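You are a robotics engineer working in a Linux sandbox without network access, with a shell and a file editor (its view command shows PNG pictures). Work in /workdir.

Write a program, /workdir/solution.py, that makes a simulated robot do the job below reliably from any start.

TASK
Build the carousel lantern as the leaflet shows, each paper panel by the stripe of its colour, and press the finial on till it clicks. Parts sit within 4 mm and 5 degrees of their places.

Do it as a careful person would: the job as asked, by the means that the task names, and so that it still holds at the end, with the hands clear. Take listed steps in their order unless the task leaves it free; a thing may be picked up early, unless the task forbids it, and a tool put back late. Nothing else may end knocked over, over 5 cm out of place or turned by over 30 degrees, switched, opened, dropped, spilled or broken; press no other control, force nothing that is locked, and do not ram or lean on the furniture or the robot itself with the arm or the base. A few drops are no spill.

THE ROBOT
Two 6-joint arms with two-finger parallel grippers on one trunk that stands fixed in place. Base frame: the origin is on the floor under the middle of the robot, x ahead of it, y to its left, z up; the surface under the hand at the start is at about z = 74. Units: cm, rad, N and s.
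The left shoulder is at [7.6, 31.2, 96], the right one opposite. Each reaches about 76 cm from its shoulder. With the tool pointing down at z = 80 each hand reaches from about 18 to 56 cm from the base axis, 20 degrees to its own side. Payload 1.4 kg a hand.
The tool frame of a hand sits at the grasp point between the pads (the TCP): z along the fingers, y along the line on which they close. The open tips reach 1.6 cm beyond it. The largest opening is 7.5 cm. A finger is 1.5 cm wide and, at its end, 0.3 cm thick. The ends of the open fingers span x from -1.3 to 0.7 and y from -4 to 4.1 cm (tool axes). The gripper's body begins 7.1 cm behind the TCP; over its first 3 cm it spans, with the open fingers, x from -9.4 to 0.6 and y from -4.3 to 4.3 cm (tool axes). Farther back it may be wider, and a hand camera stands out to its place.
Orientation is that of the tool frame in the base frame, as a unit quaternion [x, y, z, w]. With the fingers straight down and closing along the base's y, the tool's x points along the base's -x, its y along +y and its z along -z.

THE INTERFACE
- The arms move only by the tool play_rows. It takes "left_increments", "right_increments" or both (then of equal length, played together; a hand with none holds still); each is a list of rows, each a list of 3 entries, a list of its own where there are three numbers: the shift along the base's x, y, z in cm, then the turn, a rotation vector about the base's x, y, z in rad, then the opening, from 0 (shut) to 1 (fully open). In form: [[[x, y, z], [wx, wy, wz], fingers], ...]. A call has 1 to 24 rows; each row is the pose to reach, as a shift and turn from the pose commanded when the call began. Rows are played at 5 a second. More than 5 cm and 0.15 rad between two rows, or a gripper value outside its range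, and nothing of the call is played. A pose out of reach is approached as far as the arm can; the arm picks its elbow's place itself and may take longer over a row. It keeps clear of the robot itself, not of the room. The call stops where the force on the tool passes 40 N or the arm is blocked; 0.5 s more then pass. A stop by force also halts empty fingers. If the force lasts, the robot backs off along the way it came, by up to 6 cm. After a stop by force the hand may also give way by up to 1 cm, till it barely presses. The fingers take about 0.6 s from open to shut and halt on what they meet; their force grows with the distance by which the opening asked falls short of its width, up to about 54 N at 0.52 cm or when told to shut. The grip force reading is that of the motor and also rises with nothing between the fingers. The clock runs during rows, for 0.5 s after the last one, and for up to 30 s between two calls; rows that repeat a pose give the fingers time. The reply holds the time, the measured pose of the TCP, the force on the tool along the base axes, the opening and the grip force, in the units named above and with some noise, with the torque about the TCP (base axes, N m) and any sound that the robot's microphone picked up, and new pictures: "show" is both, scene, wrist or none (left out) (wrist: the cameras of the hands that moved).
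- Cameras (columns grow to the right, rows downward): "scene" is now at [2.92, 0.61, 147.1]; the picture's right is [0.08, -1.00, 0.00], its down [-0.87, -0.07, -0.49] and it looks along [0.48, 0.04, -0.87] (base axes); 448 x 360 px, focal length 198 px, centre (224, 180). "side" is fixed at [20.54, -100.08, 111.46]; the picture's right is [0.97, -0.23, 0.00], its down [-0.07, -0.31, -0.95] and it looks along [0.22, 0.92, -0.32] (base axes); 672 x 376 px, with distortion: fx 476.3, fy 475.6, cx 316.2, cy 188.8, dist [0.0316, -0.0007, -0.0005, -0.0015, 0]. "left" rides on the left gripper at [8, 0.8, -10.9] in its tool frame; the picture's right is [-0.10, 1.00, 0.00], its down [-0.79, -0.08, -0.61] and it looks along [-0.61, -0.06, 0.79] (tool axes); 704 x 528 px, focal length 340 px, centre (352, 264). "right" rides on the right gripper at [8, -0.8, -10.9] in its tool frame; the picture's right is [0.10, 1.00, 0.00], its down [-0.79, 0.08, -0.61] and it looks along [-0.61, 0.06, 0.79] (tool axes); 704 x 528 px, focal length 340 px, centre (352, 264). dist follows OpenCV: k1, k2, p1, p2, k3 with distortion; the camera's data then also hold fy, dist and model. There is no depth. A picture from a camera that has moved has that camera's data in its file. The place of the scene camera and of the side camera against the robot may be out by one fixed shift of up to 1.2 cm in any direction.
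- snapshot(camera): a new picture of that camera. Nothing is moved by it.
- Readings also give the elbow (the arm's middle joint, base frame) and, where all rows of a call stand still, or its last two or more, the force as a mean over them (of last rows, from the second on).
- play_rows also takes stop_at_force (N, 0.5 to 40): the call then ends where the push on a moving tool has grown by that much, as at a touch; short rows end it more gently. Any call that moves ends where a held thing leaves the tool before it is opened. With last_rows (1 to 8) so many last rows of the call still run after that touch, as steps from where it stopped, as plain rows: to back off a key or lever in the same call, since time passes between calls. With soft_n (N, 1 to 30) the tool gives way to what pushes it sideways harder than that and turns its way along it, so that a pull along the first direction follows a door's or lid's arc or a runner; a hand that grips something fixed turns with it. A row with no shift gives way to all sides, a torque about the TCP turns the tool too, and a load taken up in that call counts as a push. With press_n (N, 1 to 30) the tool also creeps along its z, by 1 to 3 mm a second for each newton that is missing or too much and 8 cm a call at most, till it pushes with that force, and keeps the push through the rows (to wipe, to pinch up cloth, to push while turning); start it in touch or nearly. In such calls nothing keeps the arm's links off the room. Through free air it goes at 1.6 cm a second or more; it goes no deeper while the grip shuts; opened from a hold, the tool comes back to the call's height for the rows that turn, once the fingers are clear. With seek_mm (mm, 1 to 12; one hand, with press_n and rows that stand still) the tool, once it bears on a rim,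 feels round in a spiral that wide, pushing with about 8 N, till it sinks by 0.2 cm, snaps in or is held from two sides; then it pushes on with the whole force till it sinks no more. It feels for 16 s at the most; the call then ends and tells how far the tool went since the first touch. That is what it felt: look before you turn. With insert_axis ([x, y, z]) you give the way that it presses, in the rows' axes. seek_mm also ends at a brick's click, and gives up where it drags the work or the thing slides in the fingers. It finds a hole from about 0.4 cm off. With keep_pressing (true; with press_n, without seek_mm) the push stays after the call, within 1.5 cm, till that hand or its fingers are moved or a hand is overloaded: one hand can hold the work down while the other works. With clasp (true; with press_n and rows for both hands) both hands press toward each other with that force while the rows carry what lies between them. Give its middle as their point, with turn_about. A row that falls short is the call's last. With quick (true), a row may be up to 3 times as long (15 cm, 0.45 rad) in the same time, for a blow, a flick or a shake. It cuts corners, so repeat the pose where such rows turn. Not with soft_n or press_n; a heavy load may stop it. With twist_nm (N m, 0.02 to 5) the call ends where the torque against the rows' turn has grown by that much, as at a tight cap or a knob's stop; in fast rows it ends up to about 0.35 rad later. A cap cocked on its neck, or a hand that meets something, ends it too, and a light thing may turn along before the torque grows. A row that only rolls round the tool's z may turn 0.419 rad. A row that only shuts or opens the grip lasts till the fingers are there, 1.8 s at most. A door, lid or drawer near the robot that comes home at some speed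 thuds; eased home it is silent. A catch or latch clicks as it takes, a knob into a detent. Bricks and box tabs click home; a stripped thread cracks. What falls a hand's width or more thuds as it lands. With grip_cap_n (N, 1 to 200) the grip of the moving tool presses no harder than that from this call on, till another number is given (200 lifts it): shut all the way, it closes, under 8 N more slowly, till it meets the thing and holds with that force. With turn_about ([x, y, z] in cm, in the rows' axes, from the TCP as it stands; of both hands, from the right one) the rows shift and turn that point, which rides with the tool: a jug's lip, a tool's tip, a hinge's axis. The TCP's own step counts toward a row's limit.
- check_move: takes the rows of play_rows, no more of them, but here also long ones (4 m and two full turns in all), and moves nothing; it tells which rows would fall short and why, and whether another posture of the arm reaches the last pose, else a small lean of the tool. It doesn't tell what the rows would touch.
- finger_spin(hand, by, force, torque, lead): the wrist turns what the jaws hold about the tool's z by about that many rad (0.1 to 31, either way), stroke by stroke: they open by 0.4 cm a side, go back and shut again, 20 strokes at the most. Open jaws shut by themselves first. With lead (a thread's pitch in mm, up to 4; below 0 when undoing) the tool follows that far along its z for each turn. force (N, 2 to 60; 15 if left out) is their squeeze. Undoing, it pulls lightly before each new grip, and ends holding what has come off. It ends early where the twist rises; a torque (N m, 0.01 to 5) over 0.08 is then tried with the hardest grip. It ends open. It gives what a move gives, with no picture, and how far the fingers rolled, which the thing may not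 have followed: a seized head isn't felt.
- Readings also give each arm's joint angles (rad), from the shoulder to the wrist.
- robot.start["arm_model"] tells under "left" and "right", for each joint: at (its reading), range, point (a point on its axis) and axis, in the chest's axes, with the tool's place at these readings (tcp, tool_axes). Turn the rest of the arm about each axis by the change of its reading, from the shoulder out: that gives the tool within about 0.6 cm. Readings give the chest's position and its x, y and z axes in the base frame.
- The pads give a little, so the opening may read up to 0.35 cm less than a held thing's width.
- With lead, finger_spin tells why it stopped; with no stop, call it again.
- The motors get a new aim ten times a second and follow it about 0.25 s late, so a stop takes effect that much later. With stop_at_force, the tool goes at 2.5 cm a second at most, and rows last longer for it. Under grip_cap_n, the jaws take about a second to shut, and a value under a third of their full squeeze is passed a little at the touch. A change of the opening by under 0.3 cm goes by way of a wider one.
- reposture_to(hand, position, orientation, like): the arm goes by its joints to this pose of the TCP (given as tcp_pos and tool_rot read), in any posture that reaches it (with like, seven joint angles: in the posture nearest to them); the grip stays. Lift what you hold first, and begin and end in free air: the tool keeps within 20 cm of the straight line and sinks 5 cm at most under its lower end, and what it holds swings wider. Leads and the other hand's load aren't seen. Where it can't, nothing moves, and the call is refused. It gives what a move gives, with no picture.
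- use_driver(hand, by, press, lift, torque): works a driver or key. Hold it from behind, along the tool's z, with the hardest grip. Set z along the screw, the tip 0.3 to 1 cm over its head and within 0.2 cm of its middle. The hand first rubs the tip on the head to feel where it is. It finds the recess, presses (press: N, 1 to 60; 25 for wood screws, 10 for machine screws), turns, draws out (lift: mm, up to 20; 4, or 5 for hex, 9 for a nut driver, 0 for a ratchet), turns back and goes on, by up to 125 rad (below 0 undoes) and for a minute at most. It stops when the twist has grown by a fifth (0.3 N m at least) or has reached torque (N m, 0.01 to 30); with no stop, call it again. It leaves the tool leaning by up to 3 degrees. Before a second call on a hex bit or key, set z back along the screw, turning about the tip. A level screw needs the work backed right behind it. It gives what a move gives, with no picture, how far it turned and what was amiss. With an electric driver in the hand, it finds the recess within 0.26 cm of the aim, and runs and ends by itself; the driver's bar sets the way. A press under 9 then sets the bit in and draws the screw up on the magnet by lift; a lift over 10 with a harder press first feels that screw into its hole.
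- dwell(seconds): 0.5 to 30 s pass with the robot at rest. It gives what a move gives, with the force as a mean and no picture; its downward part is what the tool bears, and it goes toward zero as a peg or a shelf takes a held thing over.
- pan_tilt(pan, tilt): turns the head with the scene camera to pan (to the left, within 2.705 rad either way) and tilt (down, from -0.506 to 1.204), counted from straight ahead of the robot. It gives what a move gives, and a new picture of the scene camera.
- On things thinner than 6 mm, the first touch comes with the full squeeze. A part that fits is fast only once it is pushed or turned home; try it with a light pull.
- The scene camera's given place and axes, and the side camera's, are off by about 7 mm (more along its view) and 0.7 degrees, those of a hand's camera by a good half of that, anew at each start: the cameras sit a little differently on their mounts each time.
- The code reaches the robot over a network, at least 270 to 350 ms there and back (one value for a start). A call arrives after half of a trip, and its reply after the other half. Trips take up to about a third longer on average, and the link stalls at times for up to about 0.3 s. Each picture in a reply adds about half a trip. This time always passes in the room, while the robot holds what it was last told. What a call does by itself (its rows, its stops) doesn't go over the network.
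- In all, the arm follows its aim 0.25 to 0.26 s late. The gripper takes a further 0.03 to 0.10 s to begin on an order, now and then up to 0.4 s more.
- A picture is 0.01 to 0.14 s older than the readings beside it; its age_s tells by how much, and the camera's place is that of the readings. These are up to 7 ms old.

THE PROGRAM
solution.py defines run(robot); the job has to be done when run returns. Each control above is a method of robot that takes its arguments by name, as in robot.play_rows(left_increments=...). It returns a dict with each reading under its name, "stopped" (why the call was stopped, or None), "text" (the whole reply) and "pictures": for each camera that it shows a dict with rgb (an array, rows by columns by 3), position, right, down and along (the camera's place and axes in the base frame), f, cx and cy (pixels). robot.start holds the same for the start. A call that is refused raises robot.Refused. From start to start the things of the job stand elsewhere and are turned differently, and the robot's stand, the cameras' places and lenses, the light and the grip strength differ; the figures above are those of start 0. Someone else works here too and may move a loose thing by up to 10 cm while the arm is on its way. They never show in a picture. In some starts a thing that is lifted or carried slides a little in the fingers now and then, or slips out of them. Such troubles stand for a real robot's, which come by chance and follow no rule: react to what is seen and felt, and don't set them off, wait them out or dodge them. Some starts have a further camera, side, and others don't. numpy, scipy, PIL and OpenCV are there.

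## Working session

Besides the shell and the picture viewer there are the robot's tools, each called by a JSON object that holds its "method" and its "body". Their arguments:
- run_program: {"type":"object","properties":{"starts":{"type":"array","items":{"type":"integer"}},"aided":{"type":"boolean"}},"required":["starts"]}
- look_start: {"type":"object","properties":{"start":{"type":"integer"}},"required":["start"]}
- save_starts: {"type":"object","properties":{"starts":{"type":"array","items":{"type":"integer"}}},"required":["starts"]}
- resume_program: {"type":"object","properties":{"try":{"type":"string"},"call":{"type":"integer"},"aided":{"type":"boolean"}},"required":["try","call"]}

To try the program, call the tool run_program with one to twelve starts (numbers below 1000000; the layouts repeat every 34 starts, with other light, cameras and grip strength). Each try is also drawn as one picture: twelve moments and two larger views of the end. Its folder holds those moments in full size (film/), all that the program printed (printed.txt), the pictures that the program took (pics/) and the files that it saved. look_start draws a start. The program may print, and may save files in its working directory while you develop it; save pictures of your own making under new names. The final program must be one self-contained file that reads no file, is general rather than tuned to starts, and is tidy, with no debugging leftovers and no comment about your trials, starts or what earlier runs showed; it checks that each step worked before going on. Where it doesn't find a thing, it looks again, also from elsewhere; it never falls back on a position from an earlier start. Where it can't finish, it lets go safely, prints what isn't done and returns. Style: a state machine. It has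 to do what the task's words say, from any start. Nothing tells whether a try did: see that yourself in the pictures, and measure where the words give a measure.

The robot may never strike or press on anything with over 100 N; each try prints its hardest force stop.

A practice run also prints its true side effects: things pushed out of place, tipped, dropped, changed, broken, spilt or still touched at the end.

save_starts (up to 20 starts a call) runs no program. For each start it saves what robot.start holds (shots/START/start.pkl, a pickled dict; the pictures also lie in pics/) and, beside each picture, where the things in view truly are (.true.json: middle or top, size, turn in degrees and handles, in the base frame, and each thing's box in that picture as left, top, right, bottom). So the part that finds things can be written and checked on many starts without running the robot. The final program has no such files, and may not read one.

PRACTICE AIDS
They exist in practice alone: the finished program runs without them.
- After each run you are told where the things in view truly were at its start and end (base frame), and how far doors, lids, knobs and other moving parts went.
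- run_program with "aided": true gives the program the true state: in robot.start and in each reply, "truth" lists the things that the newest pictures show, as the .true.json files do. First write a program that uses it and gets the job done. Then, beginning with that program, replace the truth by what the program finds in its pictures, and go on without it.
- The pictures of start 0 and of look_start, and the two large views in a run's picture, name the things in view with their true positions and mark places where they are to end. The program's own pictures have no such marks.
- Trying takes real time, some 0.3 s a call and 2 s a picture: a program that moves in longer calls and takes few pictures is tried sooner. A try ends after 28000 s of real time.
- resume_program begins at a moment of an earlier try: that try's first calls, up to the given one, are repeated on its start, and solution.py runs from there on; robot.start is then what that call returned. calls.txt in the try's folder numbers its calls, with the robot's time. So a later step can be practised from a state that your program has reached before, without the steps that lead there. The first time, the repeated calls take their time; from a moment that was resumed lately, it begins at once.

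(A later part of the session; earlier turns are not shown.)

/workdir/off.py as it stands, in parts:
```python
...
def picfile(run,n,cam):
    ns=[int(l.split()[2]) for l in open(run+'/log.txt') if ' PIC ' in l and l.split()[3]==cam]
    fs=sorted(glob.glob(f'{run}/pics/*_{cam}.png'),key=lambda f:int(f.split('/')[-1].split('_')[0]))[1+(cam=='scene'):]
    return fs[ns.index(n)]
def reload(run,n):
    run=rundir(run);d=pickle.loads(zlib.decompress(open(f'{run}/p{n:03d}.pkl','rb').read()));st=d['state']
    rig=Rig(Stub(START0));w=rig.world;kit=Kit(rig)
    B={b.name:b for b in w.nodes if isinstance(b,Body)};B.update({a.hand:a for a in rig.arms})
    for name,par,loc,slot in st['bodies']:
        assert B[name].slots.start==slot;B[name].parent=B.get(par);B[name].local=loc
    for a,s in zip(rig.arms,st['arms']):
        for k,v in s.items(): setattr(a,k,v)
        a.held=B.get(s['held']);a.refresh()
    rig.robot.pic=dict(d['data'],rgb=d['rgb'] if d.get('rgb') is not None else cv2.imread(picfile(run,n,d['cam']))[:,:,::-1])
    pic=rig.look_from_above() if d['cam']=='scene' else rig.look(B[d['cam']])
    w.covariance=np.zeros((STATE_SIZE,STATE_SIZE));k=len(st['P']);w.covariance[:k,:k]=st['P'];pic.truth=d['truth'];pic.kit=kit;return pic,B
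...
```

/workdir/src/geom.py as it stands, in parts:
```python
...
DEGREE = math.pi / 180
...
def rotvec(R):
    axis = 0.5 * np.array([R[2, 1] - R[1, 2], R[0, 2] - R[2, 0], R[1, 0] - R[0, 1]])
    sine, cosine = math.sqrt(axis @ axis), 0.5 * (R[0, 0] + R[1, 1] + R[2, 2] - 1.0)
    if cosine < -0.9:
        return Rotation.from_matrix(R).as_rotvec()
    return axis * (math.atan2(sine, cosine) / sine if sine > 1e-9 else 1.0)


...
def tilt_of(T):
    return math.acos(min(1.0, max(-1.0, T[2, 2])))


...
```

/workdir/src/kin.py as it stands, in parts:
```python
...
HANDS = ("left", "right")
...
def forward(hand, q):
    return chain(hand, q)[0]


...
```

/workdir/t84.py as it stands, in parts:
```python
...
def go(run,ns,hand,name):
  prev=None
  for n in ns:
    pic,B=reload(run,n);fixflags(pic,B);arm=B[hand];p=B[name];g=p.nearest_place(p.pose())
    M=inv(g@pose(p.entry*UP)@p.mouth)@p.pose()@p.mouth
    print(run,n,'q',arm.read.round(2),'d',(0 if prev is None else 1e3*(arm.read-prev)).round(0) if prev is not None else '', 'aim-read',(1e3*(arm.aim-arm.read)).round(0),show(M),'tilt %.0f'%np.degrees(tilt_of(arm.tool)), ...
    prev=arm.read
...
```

```bash
cd /workdir && cat src/parts.py
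```

```text
# ---------------------------------------------------------------- the parts, and how they may be held

UNNOTICED = np.array([0.08, 0.08, 0.08, 0.008, 0.008, 0.008])      # how far anything may have shifted unseen
SLIDE = np.array([0.1, 0.03, 0.1, 0.006, 0.04, 0.006])             # how a part shifts between the pads (tool axes)
HOVER = 1.8                                                        # the height over a rim at which a part arrives
SNUG = np.array([0.03, 0.03, 0.01, 0.003, 0.003, 0.02])            # the play of a tenon in its hole
TOLERANCE = (0.4, 5 * DEGREE)                                      # how far a part may sit from its place
WORKPLACE = np.array([44.0, 0.0, TABLE_Z])                         # the middle of what the hands reach


@contextlib.contextmanager
def supposing(thing, T, is_placed=False):
    """For a while the thing counts as standing at this pose."""
    before = thing.parent, thing.local, thing.is_placed
    thing.parent, thing.local, thing.is_placed = None, T, is_placed
    try:
        yield
    finally:
        thing.parent, thing.local, thing.is_placed = before


def resting(height, count=1, span=2 * math.pi, lean=0.0):
    """A way to rest on a level surface: with the origin this high, leaning so far, and turned in equal steps."""
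    yaws = (np.arange(count) - (count - 1) / 2) * span / count
    return [np.array([pose(height * UP, rot_z(yaw) @ rot_y(lean)) for yaw in yaws])]


class Thing(Body):
    """Something on the table. It is searched for in steps of `step`; its height and tilt vary by `wobble`."""

    proof = GOOD_FIT            # how well its outline has to fit where it is first found
    headings, rolls = 1, 1      # the ways to lie that look alike
    is_small = False            # it is easily mistaken, so it has to be found from near by and from two sides
    trust = 1.0                 # the weight of what its outline tells
    on_edge = (0.4, 0.22)       # how it is raised and tilted on uneven ground
    floors = ()                 # what it may stand on, and so does not count as hiding its foot

    def __init__(self, kit, name, shape, rests, step, wobble=(0.003, 1e-4)):
        super().__init__(kit.world, name, shape)
        self.kit, self.rests, self.step, self.wobble = kit, rests, step, wobble
        self.balls = shape_balls(shape)
        self.is_stowed = False      # it stands in a hole or a slot, and moves only with its parent
        self.is_missed = False      # it has to be looked for before it is used
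        self.misses = 0             # how many pictures in a row have not shown it where it should be
        self.is_placed, self.last_seen = False, None
        self.home = None            # where a hand has taken it from
        self.hint = None            # the cost and the direction of a first view that a second one has to bear out
        self.rumours = []           # the cost and the place of each first view that was not borne out
        self.slid = HERE            # how far the robot has slid it

    def all_balls(self, T):
        """Balls that fill the thing and its riders when it has this pose."""
        return np.vstack([moved_balls(T @ local, member.balls) for member, local in self.family()])

    def forget(self):
        """It is not where it was thought to be."""
        if self.hint:
            self.rumours.append((self.hint[0], *self.middle()))
        else:
            self.last_seen, self.rumours = self.pose()[:3, 3], []
        self.parent, self.local, self.hint, self.is_stowed, self.is_snug = None, None, None, False, False

    def middle(self, T=None):
        return apply(self.pose() if T is None else T, self.balls[:, :3].mean(0))

    def lookalikes(self, T):
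        """The poses that colours alone do not tell from this one."""
        if tilt_of(T) < 1.0:
            return [T]
        middle = pose(self.middle(T))
        return [middle @ pose(turn=rot_z(2 * math.pi * k / self.headings)) @ inv(middle) @ T @ pose(turn=rot_z(n * QUARTER))
                for k in range(self.headings) for n in range(self.rolls)]

    def merit(self, sighting):
        """More than 0 where a sighting shows this thing."""
        return sighting.found - self.proof if sighting.found > self.proof and sighting.colour() > 0.25 else 0.0

    def on_the_level(self, shift, turn, wobble):
        """The covariance of a move over the surface that the thing stands on."""
        return self.spread((shift, shift, wobble[0], wobble[1], wobble[1], turn), pose(self.pose()[:3, 3]))

    def leeway(self):
        """Covariances of how it may have moved since it was last seen: as a rule, and at worst."""
        return self.on_the_level(0.08, 0.008, (0.003, 1e-4)), self.on_the_level(1.2, 0.1, self.wobble)

    def is_sure(self):
        base = self.kit.base
        return (self.is_known() and base.is_known() and self.hint is None
                and np.trace(self.world.doubt(base, self)[:3, :3]) < 0.45 ** 2)


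class Grip:
    """A tool pose in a part's frame that puts the pads, this far beyond the TCP, on a point."""

    def __init__(self, point, yaw, pitch, depth, cost=0.0, roll=0):
        R = down(yaw * DEGREE, pitch * DEGREE, roll * DEGREE)
        self.pose, self.cost = pose(np.array(point, float) - depth * R[:, 2], R), cost + abs(roll) / 6


class Part(Thing):
    """A piece of the lantern. Its `tips` go `entry` deep into its place; it is lifted by `lift` to come free."""

    sides, width, spare, force = 24, 1.0, 2.4, 54
    lift, entry, tips = 2.0, 1.0, [(0.0, 0.0, 0.0)]
    aim = (0.08, 0.08, 0.2, 0.03, 0.03, 0.3)      # how well it is lined up over its place
    play, bite = 0.35, 0.27                       # it is in with its tips within this play, and this deep
    glide = 0.3                                   # it may be let go this high, and slides home by itself
    ways_in = ("plain", "stir")
    fits_snugly, has_flanks = False, True
    shows_its_slip = True                         # the camera of the hand that holds it can tell how far it has slid
    may_lie = True                                # the fingers find a hold on it when it lies on the table

    def __init__(self, kit, name, shape, rests, step=0.8, wobble=(0.03, 0.005)):
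        super().__init__(kit, name, shape, rests, step, wobble)
        self.turns = [pose(turn=rot_z(2 * math.pi * k / self.sides)) for k in range(self.sides)]
        self.mouth = pose(np.mean(self.tips, 0))
        self.bad_holds = []
        self.is_watched = False      # the free hand's camera has just seen it, which the holder's own does not overrule
        body = Solids([(shape, HERE)])
        hand = kit.rig.arms[0].hand_balls(self.width + self.spare)
        self.grips = [g for g in self.ways_to_hold() if body.gap(moved_balls(g.pose, hand)) > 0.25]

    def ways_to_hold(self):
        raise NotImplementedError

    def places(self):
        """The poses in which the part may end."""
        raise NotImplementedError

    def next_places(self):
        return self.places()

    def bearers(self):
        """The things to be measured when the part goes to its place."""
        return [self.kit.base]

    def rise(self):
        """How far it has to be lifted to come free."""
        return max(self.lift, self.entry + 1.0) if self.parent is self.kit.base else self.lift

    def heights(self, slack):
        """How high over its place it is let go and is brought in; with slack (up to 1) the two are nearer together."""
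        return slack * self.glide, self.entry + HOVER * (1.0 - slack / 2)

    def awkwardness(self, tool):
        """A cost for putting it in with the tool in this pose."""
        return 0.0

    def squared(self, hold):
        """What becomes of a hold when the pads have centred the part and turned it square to themselves."""
        across = hold[:3, 1] * [1.0, 1.0, 0.0]
        across = unit(across if self.sides > 4 else across * (np.abs(across) == np.abs(across).max()))
        R, pads = rot(np.cross(hold[:3, 1], across)) @ hold[:3, :3], apply(hold, UP)
        return pose(pads - (pads @ across) * across - R[:, 2], R)

    def come_square(self, arm):
        """Takes in that the part lies flat between the pads of the hand that holds it."""
        hold = self.squared(inv(self.local))
        pads = pose(apply(hold, UP), np.array([np.cross(hold[:3, 1], UP), hold[:3, 1], UP]).T)
        A = adjoint(inv(pads))
        firmness = np.square([0.0, 1 / 0.06, 0.0, self.has_flanks / 0.012, 0.0, (self.sides <= 4) / 0.012])
        self.world.measure(arm, self, inv(hold), (A.T * firmness) @ A, np.zeros(6))

    def regain(self, picture):
        """Searches a picture for the held part, over all the ways in which it may have slid between the pads."""
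        is_own = picture.camera is self.parent.camera
        if is_own and (self.is_watched or not self.shows_its_slip):
            return False
        local, pads, sightings = self.local, pose(UP), []
        steps = (0.0, -0.6, 0.6, -1.2, 1.2)
        for x, z, turn in itertools.product(steps, steps, (0.0, -0.2, 0.2)):
            self.local = pads @ pose((x, 0.0, z), rot_y(turn)) @ inv(pads) @ local
            sightings.append(Sighting(picture, self, self.spread(2.2 * SLIDE, self.parent.tool)))
        self.local = local
        best = max(sightings, key=lambda sighting: sighting.is_telling and sighting.matched * sighting.found)
        log('    regain', self.name, best.found, best.is_telling and best.matched, sightings[0].found, sightings.index(best))  #D
        if not best.is_telling or best.found < (0.75 if is_own else 0.55):
            return False
        self.world.loosen(self, 8 * SLIDE, self.parent.tool)
        best.take_in(False)
        return True

    def vagueness(self):
        """How unsure it is where the tips are over the base: the largest level deviation, and its bearing."""
        doubt = self.world.doubt(self.kit.base, self)
        levers = [self.pose()[:2, :3] @ np.hstack([np.eye(3), -hat(np.array(tip))]) for tip in self.tips]
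        sizes, ways = np.linalg.eigh(np.mean([lever @ doubt @ lever.T for lever in levers], 0))
        return math.sqrt(sizes[1]), math.atan2(ways[1, 1], ways[0, 1])

    def nearest_place(self, goal):
        """The end pose, as now known, that is most like this one."""
        place = min(self.places(), key=lambda T: distance(T, goal))
        if self.sides > 4:
            return place @ pose(turn=rot_z(yaw_of(inv(place) @ goal)))
        return min((place @ turn for turn in self.turns), key=lambda T: angle(T, goal))

    def is_like(self, T):
        """Whether it has about this pose."""
        return (np.linalg.norm(self.middle(T) - self.middle()) < 2.0
                and min(angle(T @ turn, self.pose()) for turn in self.turns) < 0.45)

    def over(self, goal):
        """How far the tips are from where they belong: the most that one is off to the side, and too high."""
        miss = apply(inv(goal) @ self.pose(), self.tips) - self.tips
        return float(np.hypot(miss[:, 0], miss[:, 1]).max()), float(miss[:, 2].max())

    def is_in(self, goal):
        aside, height = self.over(goal)
        return aside < self.play and height < self.entry - self.bite

    def is_right(self, margin=0.15):
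        """Whether it sits in its place, with this share of the tolerance to spare."""
        goal = self.nearest_place(self.pose())
        shift = max(distance(goal, self.pose()), np.linalg.norm(self.middle(goal) - self.middle()))
        return max(shift / TOLERANCE[0], angle(goal, self.pose()) / TOLERANCE[1]) < 1.0 - margin

    def leeway(self):
        unnoticed = self.spread(UNNOTICED)
        if isinstance(self.parent, Arm):
            slide = self.spread(SLIDE, self.parent.tool)
            return slide + 0.1 * unnoticed, 30 * slide * (not self.is_watched)
        if self.is_stowed:
            return (0.1 * unnoticed, 0 * unnoticed) if self.is_snug else (unnoticed, 9 * unnoticed)
        return unnoticed, self.on_the_level(1.0, 0.1, self.on_edge)


class Light(Part):
    sides, width, spare, force, entry = 36, 3.6, 2.0, 30, WELL_DEPTH
    proof, is_small, trust = 0.76, True, 0.3
    aim = (0.08, 0.08, 0.2, 0.04, 0.04, 0.3)

    def ways_to_hold(self):
        return [Grip((0.005 * pitch, 0, 1.25 + 0.004 * abs(pitch)), 0, pitch, 1.2, abs(pitch - 20) / 20 + 2 * (pitch > 50), roll)
                for pitch in (-30, -15, 0, 15, 28, 38, 46, 52) for roll in (0, -9, 9, -17, 17)]

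    def places(self):
        wells = [self.kit.base.pose() @ pose((0, y, -WELL_DEPTH)) for y in (-WELL, WELL)]
        taken = [light.pose() for light in self.kit.lights if light.is_placed and light is not self]
        return [well for well in wells if all(distance(well, T) > 2.5 for T in taken)]

    def is_entering(self):
        """Whether it is held so near to a well that the well's rim may be taken for its own."""
        return isinstance(self.parent, Arm) and min(distance(well, self.pose()) for well in self.places()) < self.entry + 1.0

    def leeway(self):
        near, far = super().leeway()
        return near, far * (not self.is_entering())

    def regain(self, picture):
        return not self.is_entering() and super().regain(picture)


class Spindle(Part):
    width, lift, entry, tips = 1.6, TENON + 1.0, TENON, [(0.0, 0.0, -TENON)]
    ways_in, fits_snugly = ("stir",), True
    headings, is_small = 2, True

    def ways_to_hold(self):
        return [Grip((0, 0, 1.9), 0, pitch, 0.6, abs(pitch - 28) / 20) for pitch in (-30, -15, 15, 28, 38, 46, 78)]

    def places(self):
        return [self.kit.base.pose()]


class Carousel(Part):
    width, lift, entry, tips = 1.4, 4.5, 1.5, [(0.0, 0.0, -1.5)]

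    def ways_to_hold(self):
        return [Grip((0, 0, 1.3), 0, pitch, 0.9, abs(pitch - 15) / 20) for pitch in (0, 15, 28, 38, 46)]

    def places(self):
        return [pose(apply(self.kit.spindle.pose(), SPINDLE_HEIGHT * UP), self.kit.base.pose()[:3, :3])]

    def bearers(self):
        return [self.kit.base, self.kit.spindle]


class Post(Part):
    sides, width, spare, lift, entry, tips = 1, 1.8, 2.0, TENON + 1.0, TENON, [(0.0, 0.0, -TENON)]
    aim = (0.08, 0.08, 0.2, 0.03, 0.03, 0.025)
    ways_in, fits_snugly, glide = ("stir", "stir", "lean"), True, 0.5
    headings, rolls, is_small = 2, 4, True

    def ways_to_hold(self):
        return [Grip((0, 0, z), yaw, pitch, 0.3, z / 5 + abs(pitch - 28) / 25) for yaw in (0, 90, 180, 270)
                for z in (4, 6.5, 9, 11.5) for pitch in (-70, -55, -40, -20, 0, 15, 28, 40, 52, 65, 78)]

    def places(self):
        sockets = [self.kit.base.pose() @ pose(turn=rot_z(k * QUARTER)) @ pose((-SOCKET, SOCKET, 0)) for k in range(4)]
        taken = [post.pose() for post in self.kit.posts if post.is_placed and post is not self]
        return [socket for socket in sockets if all(distance(socket, T) > 2.5 for T in taken)]

    def next_places(self):
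        """The socket that is hardest to get at from the rack's side, while few posts are in the way."""
        side = math.copysign(0.5, self.kit.rack.pose()[1, 3])
        return [max(self.places(), key=lambda T: T[0, 3] - side * T[1, 3])]


class Panel(Part):
    sides, width, spare, lift, entry = 2, 0.35, 2.4, 3.6, POST_HEIGHT
    tips = [(0.0, -PANEL_HALF, 0.0), (0.0, PANEL_HALF, 0.0)]
    aim = (0.06, 0.08, 0.2, 0.015, 0.03, 0.008)
    ways_in, glide, may_lie, shows_its_slip = ("plain", "rock", "plain", "stir"), 1.5, False, False

    def __init__(self, kit, colour):
        super().__init__(kit, colour + " panel", panel_shape(colour), resting(0.17, 24, lean=QUARTER), 1.2)
        self.colour = colour

    def ways_to_hold(self):
        by_top = [Grip((0, y, PANEL_HEIGHT - 0.7), 90, pitch, 0.8, abs(y) / 4 + abs(pitch - 15) / 40)
                  for y in (-4.5, -2.2, 0, 2.2, 4.5) for pitch in (-45, -30, -15, 0, 15, 30, 45, 55, 65, 75)]
        by_side = [Grip((0, 0.7 - PANEL_HALF, z), 90, pitch, 0.8, 2.0) for z in (4, 7, 10) for pitch in (40, 60, 85, 115)]
        return by_top + by_side

    def awkwardness(self, tool):
        return np.square(max(0.0, 130.0 - tilt_of(tool) / DEGREE) / 7.0)

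    def places(self):
        return [self.kit.base.pose() @ pose(turn=rot_z(STRIPES.index(self.colour) * QUARTER)) @ pose((SOCKET, 0, 0))]


class Frame(Part):
    sides, width, spare, lift, entry = 4, 1.8, 2.4, 2.5, 1.3
    tips = [(x, y, 0.0) for x in (-SOCKET, SOCKET) for y in (-SOCKET, SOCKET)]
    aim, play = (0.1, 0.1, 0.2, 0.015, 0.015, 0.01), 0.5

    def ways_to_hold(self):
        return [Grip((x, 0, 0.62 + 0.003 * pitch), 0, pitch, 1.25, abs(pitch - 10) / 20)
                for x in (-3.1, 2.4) for pitch in (0, 12, 24, 36)]

    def places(self):
        return [self.kit.base.pose() @ pose((0, 0, POST_HEIGHT))]


class Finial(Part):
    width, spare, entry, glide, bite, has_flanks = 2.8, 2.0, 1.0, 0.0, 0.2, False
    proof, headings, is_small, on_edge, trust = 0.58, 12, True, (0.35, 0.03), 0.5

    def merit(self, sighting):
        return sighting.found and (sighting.found + sighting.outline.stands_out() - 0.1 * tilt_of(self.pose())) / 2 - self.proof

    def ways_to_hold(self):
        return [Grip((0, 0, 2.05), 0, pitch, depth, abs(pitch - 10) / 20 + 6.0 * (depth - 0.8))
                for pitch in range(-105, 121, 15) for depth in (0.8, 1.25)]

    def places(self):
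        return [self.kit.frame.pose() @ pose((0, 0, FRAME_THICKNESS))]

    def bearers(self):
        return [self.kit.base, self.kit.frame]


class Bar(Part):
    """The rack's bar, which holds the posts and serves as a handle."""

    sides, width, spare, lift = 2, 3.2, 2.0, 0.0

    def ways_to_hold(self):
        return [Grip((x, 0, 1.35), 0, pitch, 0.9, abs(pitch - 20) / 20)
                for x in (-9.5, -5.8, 0, 5.8, 9.5) for pitch in (0, 15, 28, 40)]


class Kit:
    """All things on the table, and the search for them in a picture."""

    def __init__(self, rig):
        self.rig, self.world = rig, rig.world
        self.trunk = Body(self.world, "trunk", trunk_shape())
        self.world.put(self.trunk, HERE, np.zeros(6))
        self.table = Thing(self, "table", table_shape(), resting(0.0, 5, 0.25), 2.0)
        self.table.proof = FAIR_FIT
        self.leaflet = Thing(self, "leaflet", leaflet_shape(), resting(0.0, 9, 0.9, 0.49), 2.0, (0.3, 0.02))
        self.base = Thing(self, "base", base_shape(), resting(BASE_TOP - TABLE_Z, 36), 1.5)
        self.rack = Thing(self, "rack", rack_shape(), resting(BOARD_TOP - TABLE_Z, 36), 1.5)
        self.tray = Thing(self, "tray", tray_shape(), resting(BOARD_TOP - TABLE_Z, 9, 1.2), 1.5)
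        self.lights = [Light(self, "tea light %d" % k, light_shape(), resting(0.0)) for k in (1, 2)]
        self.spindle = Spindle(self, "spindle", spindle_shape(), resting(0.8, 24, lean=QUARTER))
        self.carousel = Carousel(self, "carousel", carousel_shape(), resting(5.8) + resting(3.6), 1.0, (0.7, 0.06))
        self.posts = [Post(self, "post %d" % k, post_shape(), resting(0.9, 36, lean=QUARTER)) for k in (1, 2, 3, 4)]
        self.panels = [Panel(self, colour) for colour in RACK_ORDER]
        self.frame = Frame(self, "top frame", frame_shape(), resting(0.9, 12, QUARTER), 1.0, (0.4, 0.05))
        self.finial = Finial(self, "finial", finial_shape(), resting(1.4, 8, lean=QUARTER) + resting(0.0))
        self.finial.floors = (self.trunk, self.table, self.tray)
        self.steps = [self.lights, [self.spindle], [self.carousel], self.posts, self.panels, [self.frame], [self.finial]]
        self.steps = [list(s) for s in self.steps]  #D
        self.parts = [part for step in self.steps for part in step]

        self.stow(Bar(self, "rack's bar", bar_shape(), []), self.rack, pose((0, BAR_Y, 0)), 0.1 * SNUG)
        self.stow(self.spindle, self.rack, pose((*SPINDLE_AT, TENON + 0.05)), 1.3 * SNUG)
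        for post, x in zip(self.posts, RACK_SLOTS):
            self.stow(post, self.rack, pose((x, BAR_Y, TENON + 0.05)), 1.3 * SNUG)
        self.stow_panels()

    def stow(self, part, parent, local, sigma, is_snug=True):
        self.world.put(part, local, sigma, parent)
        part.is_stowed, part.is_snug = True, is_snug

    def stow_panels(self):
        for panel, x in zip(self.panels, RACK_SLOTS):
            self.stow(panel, self.rack, pose((x, PANEL_Y, 0)), (0.08, 0.12, 0.02, 0.002, 0.03, 0.01), False)

    def sort_panels(self, picture):
        """Tells by their colours which panel stands in which slot of the rack."""
        slots = np.array([inv(picture.camera.pose()) @ panel.pose() for panel in self.panels])
        scores = {panel: picture.colour_score(panel.shape.spots[panel.shape.spots[:, 2] > 10], slots, 1.0)
                  for panel in self.panels}
        self.panels[:] = max(itertools.permutations(self.panels),
                             key=lambda order: sum(scores[panel][k] for k, panel in enumerate(order)))
        log('  order', [p.colour for p in self.panels], np.array([scores[p] for p in self.panels]))  #D
        self.stow_panels()

    def fix(self, part):
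        """The part is in its place for good."""
        if part.fits_snugly:
            self.stow(part, self.base, inv(self.base.pose()) @ part.nearest_place(part.pose()), SNUG)
        part.is_placed = part.is_stowed = True

    def to_do(self):
        return [part for part in self.parts if not part.is_placed]

    def next_parts(self):
        """What is left of the first step that is not done."""
        steps = [[part for part in step if not part.is_placed] for step in self.steps]
        return next((step for step in steps if step), [])

    def loose(self):
        """What stands about by itself, the big things first."""
        parts = [part for part in self.parts if not part.is_stowed and not isinstance(part.parent, Arm)]
        return [self.base, self.rack, self.tray] + parts

    def loose_near(self, point):
        return [thing for thing in self.loose() if thing.is_known()
                and balls_gap(moved_balls(thing.pose(), thing.balls), np.array([[*point[:2], TABLE_Z, 0.0]])) < 13.0]

    def usual_place(self, thing):
        """Where a thing that has not been seen yet is looked for first."""
        board = self.rack if thing in self.lights else self.tray
        is_near_board = isinstance(thing, Part) and board.is_known()
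        return (3 * board.pose()[:3, 3] + WORKPLACE) / 4 if is_near_board else WORKPLACE

    def on_the_table(self, points):
        if not self.table.is_known():
            return np.ones(len(points), bool)
        return (np.abs(apply(inv(self.table.pose()), points)[:, :2]) < TABLE_HALF).all(1)

    def grid(self, step, centre=None):
        """Points of the table within the robot's view, or near a point."""
        low, high = ((17, -75), (85, 62)) if centre is None else (centre[:2] - 13, centre[:2] + 13)
        points = np.mgrid[low[0]:high[0]:step, low[1]:high[1]:step, TABLE_Z:TABLE_Z + 1].reshape(3, -1).T
        return points[self.on_the_table(points)]

    def carriers(self, thing, points):
        """For points of the table: the height of the surface that this thing would find there, and whose it is."""
        heights, owners = np.full(len(points), TABLE_Z), np.full(len(points), None)
        boards = [(self.tray, BOARD_HALF), (self.rack, BOARD_HALF)]
        for carrier, half in boards + [(self.base, BASE_HALF)] * (thing.home is not None):
            if isinstance(thing, Part) and carrier.is_known():
                on = (np.abs(apply(inv(carrier.pose()), points)[:, :2]) < half).all(1)
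                heights[on], owners[on] = carrier.pose()[2, 3], carrier
        return heights, owners

    def resting_poses(self, thing, rest, points):
        """The poses in which a thing rests in this way at these points of the table."""
        points = np.column_stack([points[:, :2], self.carriers(thing, points)[0]])
        poses = np.tile(rest, (len(points), 1, 1))
        poses[:, :3, 3] += np.repeat(points, len(rest), 0)
        return poses

    def beside(self, thing):
        """The solids of all else that stands on the table."""
        return Solids([(b.shape, b.pose()) for b in self.world.things()
                       if not b.rides_on(thing) and b not in (self.table, self.trunk)])

    def free_spots(self, thing, step):
        """Points a little over the table and what lies on it, where there is room for a thing."""
        points, others = self.grid(step), self.beside(thing)
        points[:, 2] = self.carriers(thing, points)[0] + 1.7
        return points[[others.gap(np.array([[*point, 0.0]])) > 1.0 for point in points]]

    def guesses(self, picture, thing, centre=None):
        """The likeliest poses of a thing by the colours in a picture, where no other thing stands; the best first."""
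        others, points, found = self.beside(thing), self.grid(thing.step, centre), []

        def is_possible(T):
            balls = moved_balls(T, thing.balls)
            return not isinstance(thing, Part) or (others.gap(balls) > -0.9 and picture.frames(balls[:, :3]).all())

        for rest in thing.rests:
            some = picture.likeliest(thing, self.resting_poses(thing, rest, points), thing.step, is_possible)
            log('    guess', thing.name, [(round(s, 2), *T[:2, 3].round().tolist()) for s, T in some])  #D
            found += [(score, T) for score, T in some if score > 0.7 * some[0][0]]
        return [T for _, T in sorted(found, key=lambda guess: -guess[0])]

    def best_sighting(self, picture, thing, centre):
        """The best of all guesses by its outline: cost, pose, sighting and what the thing stands on."""
        options = []
        guesses = [T for T in self.guesses(picture, thing, centre) if picture.overlooks(T[:3, 3]) or not thing.is_small]
        for T in itertools.chain(*map(thing.lookalikes, guesses)):
            heights, owners = self.carriers(thing, around(thing.middle(T), 1.7))
            wobble = np.maximum(thing.wobble, thing.on_edge) if np.ptp(heights) > 0.1 else thing.wobble
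            with supposing(thing, T):
                sighting = Sighting(picture, thing, thing.on_the_level(thing.step, 0.12, wobble))
                merit = thing.merit(sighting)
            if merit > 0.0:
                log('      try', T[:3, 3], np.degrees(tilt_of(T)), sighting.found, merit)  #D
                options.append((0.06 * tilt_of(T) - merit, T, sighting, owners[-1]))
        return cheapest(options)

    def discover(self, picture, thing, centre=None):
        """Searches a picture for a thing and measures it; the world stays as it is if the thing is not found."""
        cost, *found = self.best_sighting(picture, thing, centre)
        if not found:
            return False
        (T, sighting, owner), hint = found, thing.hint
        before, ray = hint and thing.pose(), unit(T[:3, 3] - picture.camera.pose()[:3, 3])
        if hint and cost > hint[0] + 0.1 * (distance(before, T) < 6.0) and not thing.is_like(picture.camera.pose() @ sighting.seen):
            return False
        self.world.put(thing, T, np.zeros(6))
        sighting.take_in(True)
        if owner in (self.rack, self.base):
            self.world.attach(thing, owner)
        if not (hint and thing.is_like(before)):
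            thing.hint = (cost, ray) if thing.is_small else None
        elif ray @ hint[1] < 0.94:
            thing.hint = None
        log('    FOUND', thing.name, sighting.found, cost, thing.hint is None, show(thing.pose()))  #D
        return True

    def spot(self, picture, thing):
        """Measures a thing where it is thought to be or, if it is loose and not there, nearby."""
        if not thing.is_known():
            return self.discover(picture, thing)
        if thing.hint and self.discover(picture, thing):
            return True
        found = picture.locate(thing)
        if found is False and isinstance(thing.parent, Arm):
            return thing.regain(picture)
        if found is False and thing in self.loose() and not thing.hint:
            return self.discover(picture, thing, thing.pose()[:3, 3])
        return found
```

```bash
cd /workdir && export OMP_NUM_THREADS=1 OPENBLAS_NUM_THREADS=1 && cat > dr.py <<'E'
exec(open('off.py').read())
log=lambda *a:None
def st(run,n):
    d=pickle.loads(zlib.decompress(open(f'{run}/p{n:03d}.pkl','rb').read()));s=d['state'];k=HANDS.index(d['cam']);a=s['arms'][k]
    return d['cam'],a,s
for run in sorted(glob.glob('runs/0[12][06790]_start*')):
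    if not any(run.startswith('runs/'+b) for b in ('016','017','019','020')): continue
    L=open(run+'/log.txt').read().split('\n');last=None;g=None
    for l in L:
        w=l.split()
        if len(w)>2 and w[1]=='PIC': last=int(w[2])
        if len(w)>2 and w[1]=='grip': g=last;gn=w[2]
        if len(w)>2 and w[1]=='dragged':
            h,a,s=st(run,g);h2,b,s2=st(run,last)
            A=forward(h,a['read']);Bq=forward(h,b['read']);C=forward(h,b['aim'])
            print(run[5:],w[0],w[2],gn,h[0],'elb %.2f %.2f'%(a['read'][2],b['read'][2]),'tilt %.0f'%(180-tilt_of(A)/DEGREE),'x %.0f'%A[0,3],'read',(Bq-A)[:3,3].round(2),'rot',np.degrees(rotvec(Bq[:3,:3]@A[:3,:3].T)).round(1),'aim',(C-A)[:3,3].round(2),'drift %.3f'%b['drift'],' '.join(w[3:5]),'F',' '.join(w[9:]))
E
python dr.py | cut -c1-220
```

```text
Traceback (most recent call last):
  File "/workdir/dr.py", line 16, in <module>
    print(run[5:],w[0],w[2],gn,h[0],'elb %.2f %.2f'%(a['read'][2],b['read'][2]),'tilt %.0f'%(180-tilt_of(A)/DEGREE),'x %.0f'%A[0,3],'read',(Bq-A)[:3,3].round(2),'rot',np.degrees(rotvec(Bq[:3,:3]@A[:3,:3].T)).round(1),'aim',(C-A)[:3,3].round(2),'drift %.3f'%b['drift'],' '.join(w[3:5]),'F',' '.join(w[9:]))
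                                                                                                                                                                                                                                                                 ~^^^^^^^^^
KeyError: 'drift'
```

```bash
cd /workdir && export OMP_NUM_THREADS=1 OPENBLAS_NUM_THREADS=1 && sed -i "s/b\['drift'\]/b.get('drift',0)/" dr.py && python dr.py | grep -v "rack rack's" | cut -c1-200
```

```text
016_start25 329 base spindle r elb 1.48 1.58 tilt 27 x 44 read [-0.53  0.12 -0.15] rot [ 1.2 -2.3  0.1] aim [-2.29  0.35  0.03] drift 0.000 mm[20.2 4.1 F [8.1 0.6 1.7]
016_start25 333 base spindle r elb 1.48 1.70 tilt 27 x 44 read [-1.51  0.01 -0.15] rot [ 2.1 -4.6 -0. ] aim [-4.42 -0.13 -0.09] drift 0.000 mm[12.1 5.2 F [10.9 2. -0.1]
016_start25 337 base spindle r elb 1.48 1.78 tilt 27 x 44 read [-2.76 -0.47 -0.11] rot [ 2.2 -4.8  0. ] aim [-6.06 -1.08 -0.17] drift 0.000 mm[-0.4 2.7 F [10.5 1.5 0.5]
016_start26 190 rack spindle l elb 1.15 1.35 tilt 31 x 60 read [-0.52  0.86  0.53] rot [-3.  -3.6 -1.1] aim [-1.54  2.74  0.8 ] drift 0.000 mm[17.3 -20.1 F [ 8.8 -4.9 -2.3]
016_start26 232 rack spindle l elb 1.25 1.63 tilt 31 x 60 read [-4.31 -0.57  0.76] rot [-0.7 -4.1 -0.1] aim [-5.76 -0.36  0.77] drift 0.000 mm[34.3 3.6 F [ 9.1 -1. -0.4]
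016_start26 423 base spindle l elb 1.03 1.31 tilt 30 x 48 read [-1.61  0.13  0.17] rot [-1.  -4.6  1.3] aim [-4.19  0.03  0.59] drift 0.000 mm[30.4 -0.0 F [11.3 -5.5 -2.4]
016_start28 390 base spindle r elb 1.60 1.71 tilt 29 x 45 read [-0.31  0.04  0.11] rot [ 0.6 -3.6 -0.7] aim [-1.85  0.11  0.22] drift 0.000 mm[-19.2 0.1 F [8.3 0.7 0.6]
016_start28 394 base spindle r elb 1.60 1.82 tilt 29 x 45 read [-1.43  0.21  0.19] rot [ 1.3 -5.4 -1. ] aim [-4.02  0.47  0.37] drift 0.000 mm[-10.1 -2.0 F [11. -0.6 -2.2]
016_start28 398 base spindle r elb 1.60 1.86 tilt 29 x 45 read [-2.48  0.09  0.23] rot [ 1.3 -5.  -1. ] aim [-5.68 -0.    0.3 ] drift 0.000 mm[-0.0 -1.0 F [ 8.4 1.4 -3.2]
016_start29 238 rack spindle l elb 1.24 1.36 tilt 36 x 55 read [-0.78 -0.15  0.27] rot [-0.4 -3.   1. ] aim [-1.83 -0.34  0.81] drift 0.000 mm[16.7 0.5 F [10.2 -5. -3.4]
016_start29 241 rack spindle l elb 1.24 1.47 tilt 36 x 55 read [-2.24 -0.38  0.6 ] rot [-1.6 -3.7  0.8] aim [-3.75 -0.7   0.64] drift 0.000 mm[7.7 0.5 F [ 6.5 -1.7 -1.5]
016_start29 245 rack spindle l elb 1.24 1.50 tilt 36 x 55 read [-3.17 -0.47  0.66] rot [-1.6 -3.3  1. ] aim [-5.12 -0.33  0.28] drift 0.000 mm[2.1 1.1 F [ 8.7 -3.9 -1. ]
016_start29 817 base spindle r elb 1.55 1.66 tilt 28 x 47 read [-0.53  0.41 -0.1 ] rot [ 1.4 -3.2  1.1] aim [-2.22  0.7   0.2 ] drift 0.000 mm[19.2 2.3 F [ 8.8 1.5 -2.1]
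016_start29 820 base spindle r elb 1.55 1.77 tilt 28 x 47 read [-1.71  0.11 -0.02] rot [ 1.5 -4.8  0.9] aim [-4.1   0.33  0.18] drift 0.000 mm[10.2 -1.3 F [10.3 1.1 -2.3]
016_start29 824 base spindle r elb 1.55 1.82 tilt 28 x 47 read [-2.8  -0.    0.07] rot [ 1.  -4.6  0.9] aim [-5.72  0.4   0.16] drift 0.000 mm[-0.7 -3.8 F [ 8.7 -0.2 -2.2]
016_start30 323 base spindle r elb 1.15 1.76 tilt 35 x 55 read [-7.37 -0.62  0.13] rot [-0.3 -5.6 -1.6] aim [-9.65  0.14  0.51] drift 0.000 mm[28.6 -0.1 F [10.7 2.2 -4. ]
016_start31 386 base spindle r elb 1.23 1.49 tilt 29 x 49 read [-1.25  0.08  0.23] rot [ 0.7 -5.8 -1.2] aim [-3.96  0.12  0.28] drift 0.000 mm[-30.7 -8.3 F [11.8 1.5 -0.6]
016_start31 1074 base post r elb 1.23 1.50 tilt 30 x 56 read [-2.22 -0.57 -0.25] rot [-0.5 -4.1 -2.4] aim [-4.09  0.16  0.01] drift 0.000 mm[-31.6 1.0 F [10.9 1.7 0.8]
016_start8 426 base spindle r elb 1.11 1.75 tilt 27 x 53 read [-7.06  0.13  0.14] rot [ 0.3 -6.2 -0.9] aim [-9.98  0.14  0.12] drift 0.000 mm[34.7 0.1 F [10. 1.3 -2. ]
017_start41 625 base spindle r elb 1.56 1.76 tilt 27 x 46 read [-1.53  1.39  0.08] rot [-1.4 -5.1 -1.3] aim [-3.93  3.04  0.48] drift 0.000 mm[27.7 -10.6 F [ 9.3 -4.2 -0.9]
017_start44 369 base spindle r elb 1.56 1.86 tilt 28 x 48 read [-3.52  0.02  0.22] rot [ 0.4 -5.  -0.6] aim [-5.92  0.28  0.41] drift 0.000 mm[29.3 -2.5 F [ 9.7 1.2 -3.1]
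017_start48 399 rack spindle l elb 1.51 1.82 tilt 28 x 55 read [-2.45  5.83  0.66] rot [-3.  -4.  -1.8] aim [-3.65  7.7   0.36] drift 0.000 mm[21.5 -16.0 F [ 7.7 -3.2 -1.5]
017_start48 437 rack spindle l elb 1.71 1.73 tilt 28 x 53 read [0.28 0.58 0.2 ] rot [-3.6 -1.  -1.8] aim [0.54 2.71 0.47] drift 0.000 mm[2.9 -22.4 F [ 6. -5. 0.4]
017_start48 441 rack spindle l elb 1.71 1.75 tilt 28 x 53 read [0.54 3.23 0.23] rot [-2.5 -1.9 -1.4] aim [0.24 5.48 0.5 ] drift 0.000 mm[-0.4 -1.0 F [ 7.5 -3.6 -1.6]
017_start48 666 base spindle l elb 1.13 1.37 tilt 28 x 50 read [-1.71 -0.02  0.06] rot [-0.7 -4.   1.1] aim [-3.77 -0.33  0.68] drift 0.000 mm[-27.1 1.8 F [10.8 -4. -3. ]
017_start49 310 base spindle r elb 1.32 1.67 tilt 26 x 50 read [-3.36 -0.19  0.06] rot [ 0.1 -5.5 -0.7] aim [-5.71  0.06  0.48] drift 0.000 mm[29.2 -1.9 F [10.2 2.8 -3.4]
017_start52 309 base spindle r elb 1.29 1.42 tilt 29 x 49 read [-0.36  0.04  0.09] rot [ 0.4 -3.6 -0.2] aim [-1.9   0.14  0.36] drift 0.000 mm[18.8 3.6 F [10.1 0.8 -1.8]
017_start52 313 base spindle r elb 1.29 1.55 tilt 29 x 49 read [-1.43  0.04  0.13] rot [ 1.2 -5.3 -0.4] aim [-4.03  0.47  0.49] drift 0.000 mm[10.7 3.5 F [ 8.8 0.4 -1.2]
017_start52 317 base spindle r elb 1.29 1.62 tilt 29 x 49 read [-2.88 -0.19  0.13] rot [ 1.  -4.8 -0.2] aim [-5.86 -0.05  0.4 ] drift 0.000 mm[-3.1 -1.0 F [10. 1.3 -3.2]
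017_start56 248 rack spindle l elb 1.31 1.55 tilt 26 x 55 read [-2.24 -0.56  0.26] rot [-0.9 -3.7  0.4] aim [-3.77 -0.56  0.38] drift 0.000 mm[29.0 2.8 F [ 7.4 -2.1 -1.9]
017_start56 252 rack spindle l elb 1.31 1.70 tilt 26 x 55 read [-4.78 -1.09  0.59] rot [-1.8 -4.7  0.5] aim [-6.95 -1.32  0.19] drift 0.000 mm[11.8 2.1 F [ 8.3 -2.7 -1.1]
017_start56 256 rack spindle l elb 1.31 1.76 tilt 26 x 55 read [-6.27 -1.26  0.57] rot [-2.  -4.1  0.4] aim [-8.76 -1.25 -0.03] drift 0.000 mm[1.5 2.3 F [ 6. -0.6 -2.3]
017_start56 460 base spindle r elb 1.17 1.55 tilt 30 x 49 read [-3.41  0.28  0.26] rot [ 0.3 -5.6 -0.8] aim [-6.03  0.28  0.19] drift 0.000 mm[31.2 -0.5 F [10.8 1.7 -1.8]
017_start58 516 rack spindle l elb 1.05 1.44 tilt 42 x 60 read [-4.83 -0.54  0.12] rot [-1.9 -2.7  1. ] aim [-6.2  -0.6   0.18] drift 0.000 mm[18.9 -4.9 F [ 8.9 -4.2 -2.7]
017_start58 520 rack spindle l elb 1.05 1.55 tilt 42 x 60 read [-6.75 -0.4   0.46] rot [-3.  -2.5  0.7] aim [-8.73 -0.15 -0.19] drift 0.000 mm[7.8 0.8 F [ 8.4 -5.4 -1.2]
017_start58 524 rack spindle l elb 1.05 1.60 tilt 42 x 60 read [-7.64 -0.46  0.47] rot [-3.2 -2.5  0.4] aim [-9.6  -0.27 -0.31] drift 0.000 mm[16.8 10.0 F [ 8.5 -3.6 -3. ]
017_start58 765 base spindle r elb 1.08 1.52 tilt 28 x 54 read [-3.52 -0.11 -0.19] rot [ 0.2 -5.2 -0.3] aim [-5.89  0.15  0.19] drift 0.000 mm[30.7 7.9 F [10.7 0. -2.3]
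017_start59 348 base spindle l elb 1.07 1.20 tilt 28 x 44 read [-0.41  0.03  0.05] rot [-0.5 -3.   0.4] aim [-2.06 -0.08  0.38] drift 0.000 mm[18.9 -2.1 F [ 8.8 -5.2 -0.4]
017_start59 352 base spindle l elb 1.07 1.31 tilt 28 x 44 read [-1.28  0.03  0.07] rot [-1.4 -4.4  1.2] aim [-4.34 -0.33  0.5 ] drift 0.000 mm[11.3 -1.9 F [10.4 -4.4 -2.8]
017_start59 356 base spindle l elb 1.07 1.38 tilt 28 x 44 read [-2.52  0.19  0.11] rot [-1.2 -4.2  1.2] aim [-5.86  0.15  0.38] drift 0.000 mm[-0.9 0.6 F [10.9 -2.9 -1.9]
019_start39 464 base spindle l elb 1.06 1.20 tilt 29 x 49 read [-0.28 -0.04  0.18] rot [-0.5 -3.3  0.8] aim [-1.58 -0.34  1.06] drift 0.000 mm[19.0 1.6 F [10.3 -4. -2.6]
019_start39 467 base spindle l elb 1.06 1.32 tilt 29 x 49 read [-1.23 -0.04  0.2 ] rot [-1.5 -4.8  1.2] aim [-3.83 -0.56  1.05] drift 0.000 mm[10.8 0.4 F [11. -3.1 -2.8]
019_start39 471 base spindle l elb 1.06 1.40 tilt 29 x 49 read [-2.53  0.18  0.25] rot [-1.4 -4.5  1.1] aim [-5.39 -0.11  0.85] drift 0.000 mm[-2.0 0.7 F [ 7.5 -1.7 -3. ]
019_start55 263 rack spindle l elb 2.03 2.00 tilt 29 x 45 read [ 2.12  3.77 -0.05] rot [-2.  -0.4 -1. ] aim [ 2.71  5.23 -0.56] drift 0.000 mm[-1.3 -20.6 F [-5.7 -2.4 2.4]
019_start55 267 rack spindle l elb 2.03 2.02 tilt 29 x 45 read [ 2.72  5.8  -0.13] rot [-2.3 -1.5 -0.9] aim [ 1.68  7.92 -1.47] drift 0.000 mm[2.4 -4.8 F [ 1.7 -3.3 3.9]
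019_start55 310 rack spindle l elb 1.90 1.93 tilt 28 x 48 read [0.29 1.12 0.14] rot [-3.  -0.6 -1.9] aim [0.43 2.56 0.6 ] drift 0.000 mm[-1.3 -18.3 F [ 3.9 -3.9 -0.6]
019_start55 314 rack spindle l elb 1.90 1.96 tilt 28 x 48 read [0.52 2.7  0.18] rot [-2.7 -1.9 -1.7] aim [0.29 4.87 0.57] drift 0.000 mm[-0.1 -7.1 F [ 6.1 -4.6 -0.6]
019_start55 317 rack spindle l elb 1.90 1.96 tilt 28 x 48 read [ 0.42  3.63 -0.02] rot [-2.5 -1.4 -1.5] aim [-1.29  5.71 -1.44] drift 0.000 mm[-1.1 0.1 F [-0.6 -3.7 3.4]
019_start55 354 rack spindle l elb 1.89 1.80 tilt 28 x 48 read [ 0.3   0.04 -0.02] rot [ 0.6  3.5 -0.8] aim [ 2.02  0.15 -0.8 ] drift 0.000 mm[-19.2 4.4 F [-10.2 -0.4 6.1]
019_start55 358 rack spindle l elb 1.89 1.69 tilt 28 x 48 read [ 2.85  0.26 -0.04] rot [0.3 2.2 0. ] aim [ 4.74 -0.02 -0.68] drift 0.000 mm[-0.7 -5.2 F [-9.6 0.8 5.5]
019_start93 327 base spindle l elb 1.10 1.23 tilt 27 x 44 read [-0.32 -0.18  0.13] rot [-1.3 -3.2  0.4] aim [-1.69 -0.48  1.08] drift -0.000 mm[18.0 -1.9 F [ 9.8 -5.1 -1.3]
019_start93 331 base spindle l elb 1.10 1.34 tilt 27 x 44 read [-1.2  -0.12  0.17] rot [-2.3 -4.3  1. ] aim [-3.8  -0.73  1.1 ] drift -0.000 mm[10.3 -0.6 F [11.3 -4.6 -2.9]
019_start93 335 base spindle l elb 1.10 1.40 tilt 27 x 44 read [-2.46 -0.01  0.25] rot [-1.7 -4.   1.1] aim [-5.23 -0.37  0.94] drift -0.000 mm[-2.4 1.4 F [ 9.4 -3.8 -3.1]
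020_start110 352 base spindle r elb 1.27 1.85 tilt 27 x 53 read [-6.11  0.29  1.31] rot [ 2.  -8.6  0. ] aim [-9.89  0.38  0.54] drift 0.000 mm[43.7 -2.2 F [10.1 0. -1. ]
020_start110 993 base post r elb 1.97 2.15 tilt 18 x 40 read [-1.76 -0.09  0.04] rot [ 0.1 -4.  -2.5] aim [-3.67  0.02  0.07] drift 0.000 mm[30.0 -6.7 F [ 8.5 0.3 -3.3]
020_start126 277 rack spindle l elb 1.05 1.45 tilt 42 x 60 read [-4.79 -0.42  0.84] rot [-1.7 -3.6  0.8] aim [-6.11 -0.35  0.88] drift 0.000 mm[19.8 0.4 F [ 8.4 -4.8 -2.7]
020_start126 282 rack spindle l elb 1.05 1.55 tilt 42 x 60 read [-6.7  -0.59  1.12] rot [-2.6 -3.2  0.6] aim [-8.74 -0.54  0.52] drift 0.000 mm[10.0 3.2 F [ 6.8 -2.7 -1.4]
020_start126 286 rack spindle l elb 1.05 1.58 tilt 42 x 60 read [-7.5  -0.68  1.36] rot [-2.1 -3.9  1.5] aim [-9.54 -0.35  0.57] drift 0.000 mm[16.6 6.2 F [ 6.7 -2.7 -0.5]
020_start126 479 base spindle r elb 1.09 1.53 tilt 28 x 54 read [-3.3  -0.2   0.17] rot [-0.5 -6.3  0.2] aim [-5.7   0.13  0.66] drift 0.000 mm[32.8 7.3 F [ 9.8 -0.4 -3.7]
020_start128 216 rack spindle l elb 1.20 1.35 tilt 31 x 60 read [-0.84 -0.04  0.23] rot [ 0.1 -2.8  0.5] aim [-1.77 -0.22  1.01] drift 0.000 mm[18.4 -0.2 F [11.2 -1.4 -2.8]
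020_start128 220 rack spindle l elb 1.20 1.47 tilt 31 x 60 read [-2.02 -0.25  0.87] rot [-0.1 -4.6  0.8] aim [-3.67 -0.21  0.89] drift 0.000 mm[11.9 -0.3 F [ 8.4 -0.5 -2.5]
020_start128 224 rack spindle l elb 1.20 1.54 tilt 31 x 60 read [-3.23 -0.36  1.15] rot [-0.8 -4.5  0.6] aim [-5.61 -0.42  0.54] drift 0.000 mm[4.2 0.8 F [ 7.7 -1.4 -1.8]
020_start128 407 base spindle l elb 1.19 1.43 tilt 31 x 48 read [-1.38 -0.09  0.51] rot [-1.6 -5.1  1.3] aim [-3.82 -0.46  0.97] drift 0.000 mm[30.4 -0.5 F [10.8 -4.4 -0.1]
020_start130 485 base spindle r elb 1.61 1.72 tilt 29 x 45 read [-0.22  0.29  0.28] rot [ 1.4 -4.   0. ] aim [-1.74  0.51  0.65] drift 0.000 mm[-19.9 -1.8 F [ 8.9 -0.3 0. ]
020_start130 490 base spindle r elb 1.61 1.82 tilt 29 x 45 read [-1.64  0.34  0.35] rot [ 1.8 -5.2 -0.4] aim [-3.96  0.42  0.62] drift 0.000 mm[-7.1 -4.0 F [ 9.6 -0.1 -1.8]
020_start130 494 base spindle r elb 1.61 1.87 tilt 29 x 45 read [-2.32  0.08  0.39] rot [ 2.1 -5.3 -0.5] aim [-5.15 -0.2   0.53] drift 0.000 mm[-1.6 -5.0 F [ 9.7 1.7 -2.2]
020_start131 173 rack spindle l elb 0.88 1.07 tilt 26 x 55 read [-0.65 -0.15  0.23] rot [-0.8 -3.3  0.4] aim [-1.54 -0.44  1.26] drift 0.000 mm[17.6 0.2 F [10.5 -5.3 -0.9]
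020_start131 176 rack spindle l elb 0.88 1.20 tilt 26 x 55 read [-2.01 -0.37  0.63] rot [-1.7 -4.   0.4] aim [-3.54 -0.77  1.04] drift 0.000 mm[9.4 -0.1 F [ 9.8 -5. -1.4]
020_start131 180 rack spindle l elb 0.88 1.25 tilt 26 x 55 read [-2.74 -0.42  0.91] rot [-2.  -4.1  0.7] aim [-5.12 -0.35  0.8 ] drift 0.000 mm[5.5 0.1 F [ 8.2 -3.7 -1.9]
020_start131 375 base spindle r elb 1.57 1.68 tilt 28 x 47 read [-0.29 -0.02  0.17] rot [ 0.9 -3.7 -0.1] aim [-1.86  0.5   0.67] drift 0.000 mm[20.5 7.2 F [ 8.4 -0.2 -1.9]
020_start131 379 base spindle r elb 1.57 1.80 tilt 28 x 47 read [-2.   -0.55  0.21] rot [ 0.3 -4.7 -0.3] aim [-4.49 -0.72  0.39] drift 0.000 mm[3.5 0.3 F [10.9 1. -2.8]
020_start132 337 base spindle r elb 1.15 1.76 tilt 34 x 55 read [-7.36  0.2   1.71] rot [ 1.2 -6.2 -0.8] aim [-9.66 -0.06  0.71] drift 0.000 mm[73.6 12.1 F [6.6 0.8 1.4]
020_start132 1673 base post r elb 2.05 2.33 tilt 62 x 45 read [-4.12 -0.68  0.18] rot [-1.1 -4.4 -2.4] aim [-5.98 -0.01  0.28] drift 0.000 mm[29.0 -7.2 F [ 7.6 0.6 -5.1]
020_start133 329 base spindle r elb 1.23 1.49 tilt 29 x 49 read [-1.7   0.31  0.2 ] rot [ 0.6 -5.5  0.2] aim [-3.87  0.34  0.76] drift 0.000 mm[-27.4 -1.0 F [10.2 1.6 -2.1]
```

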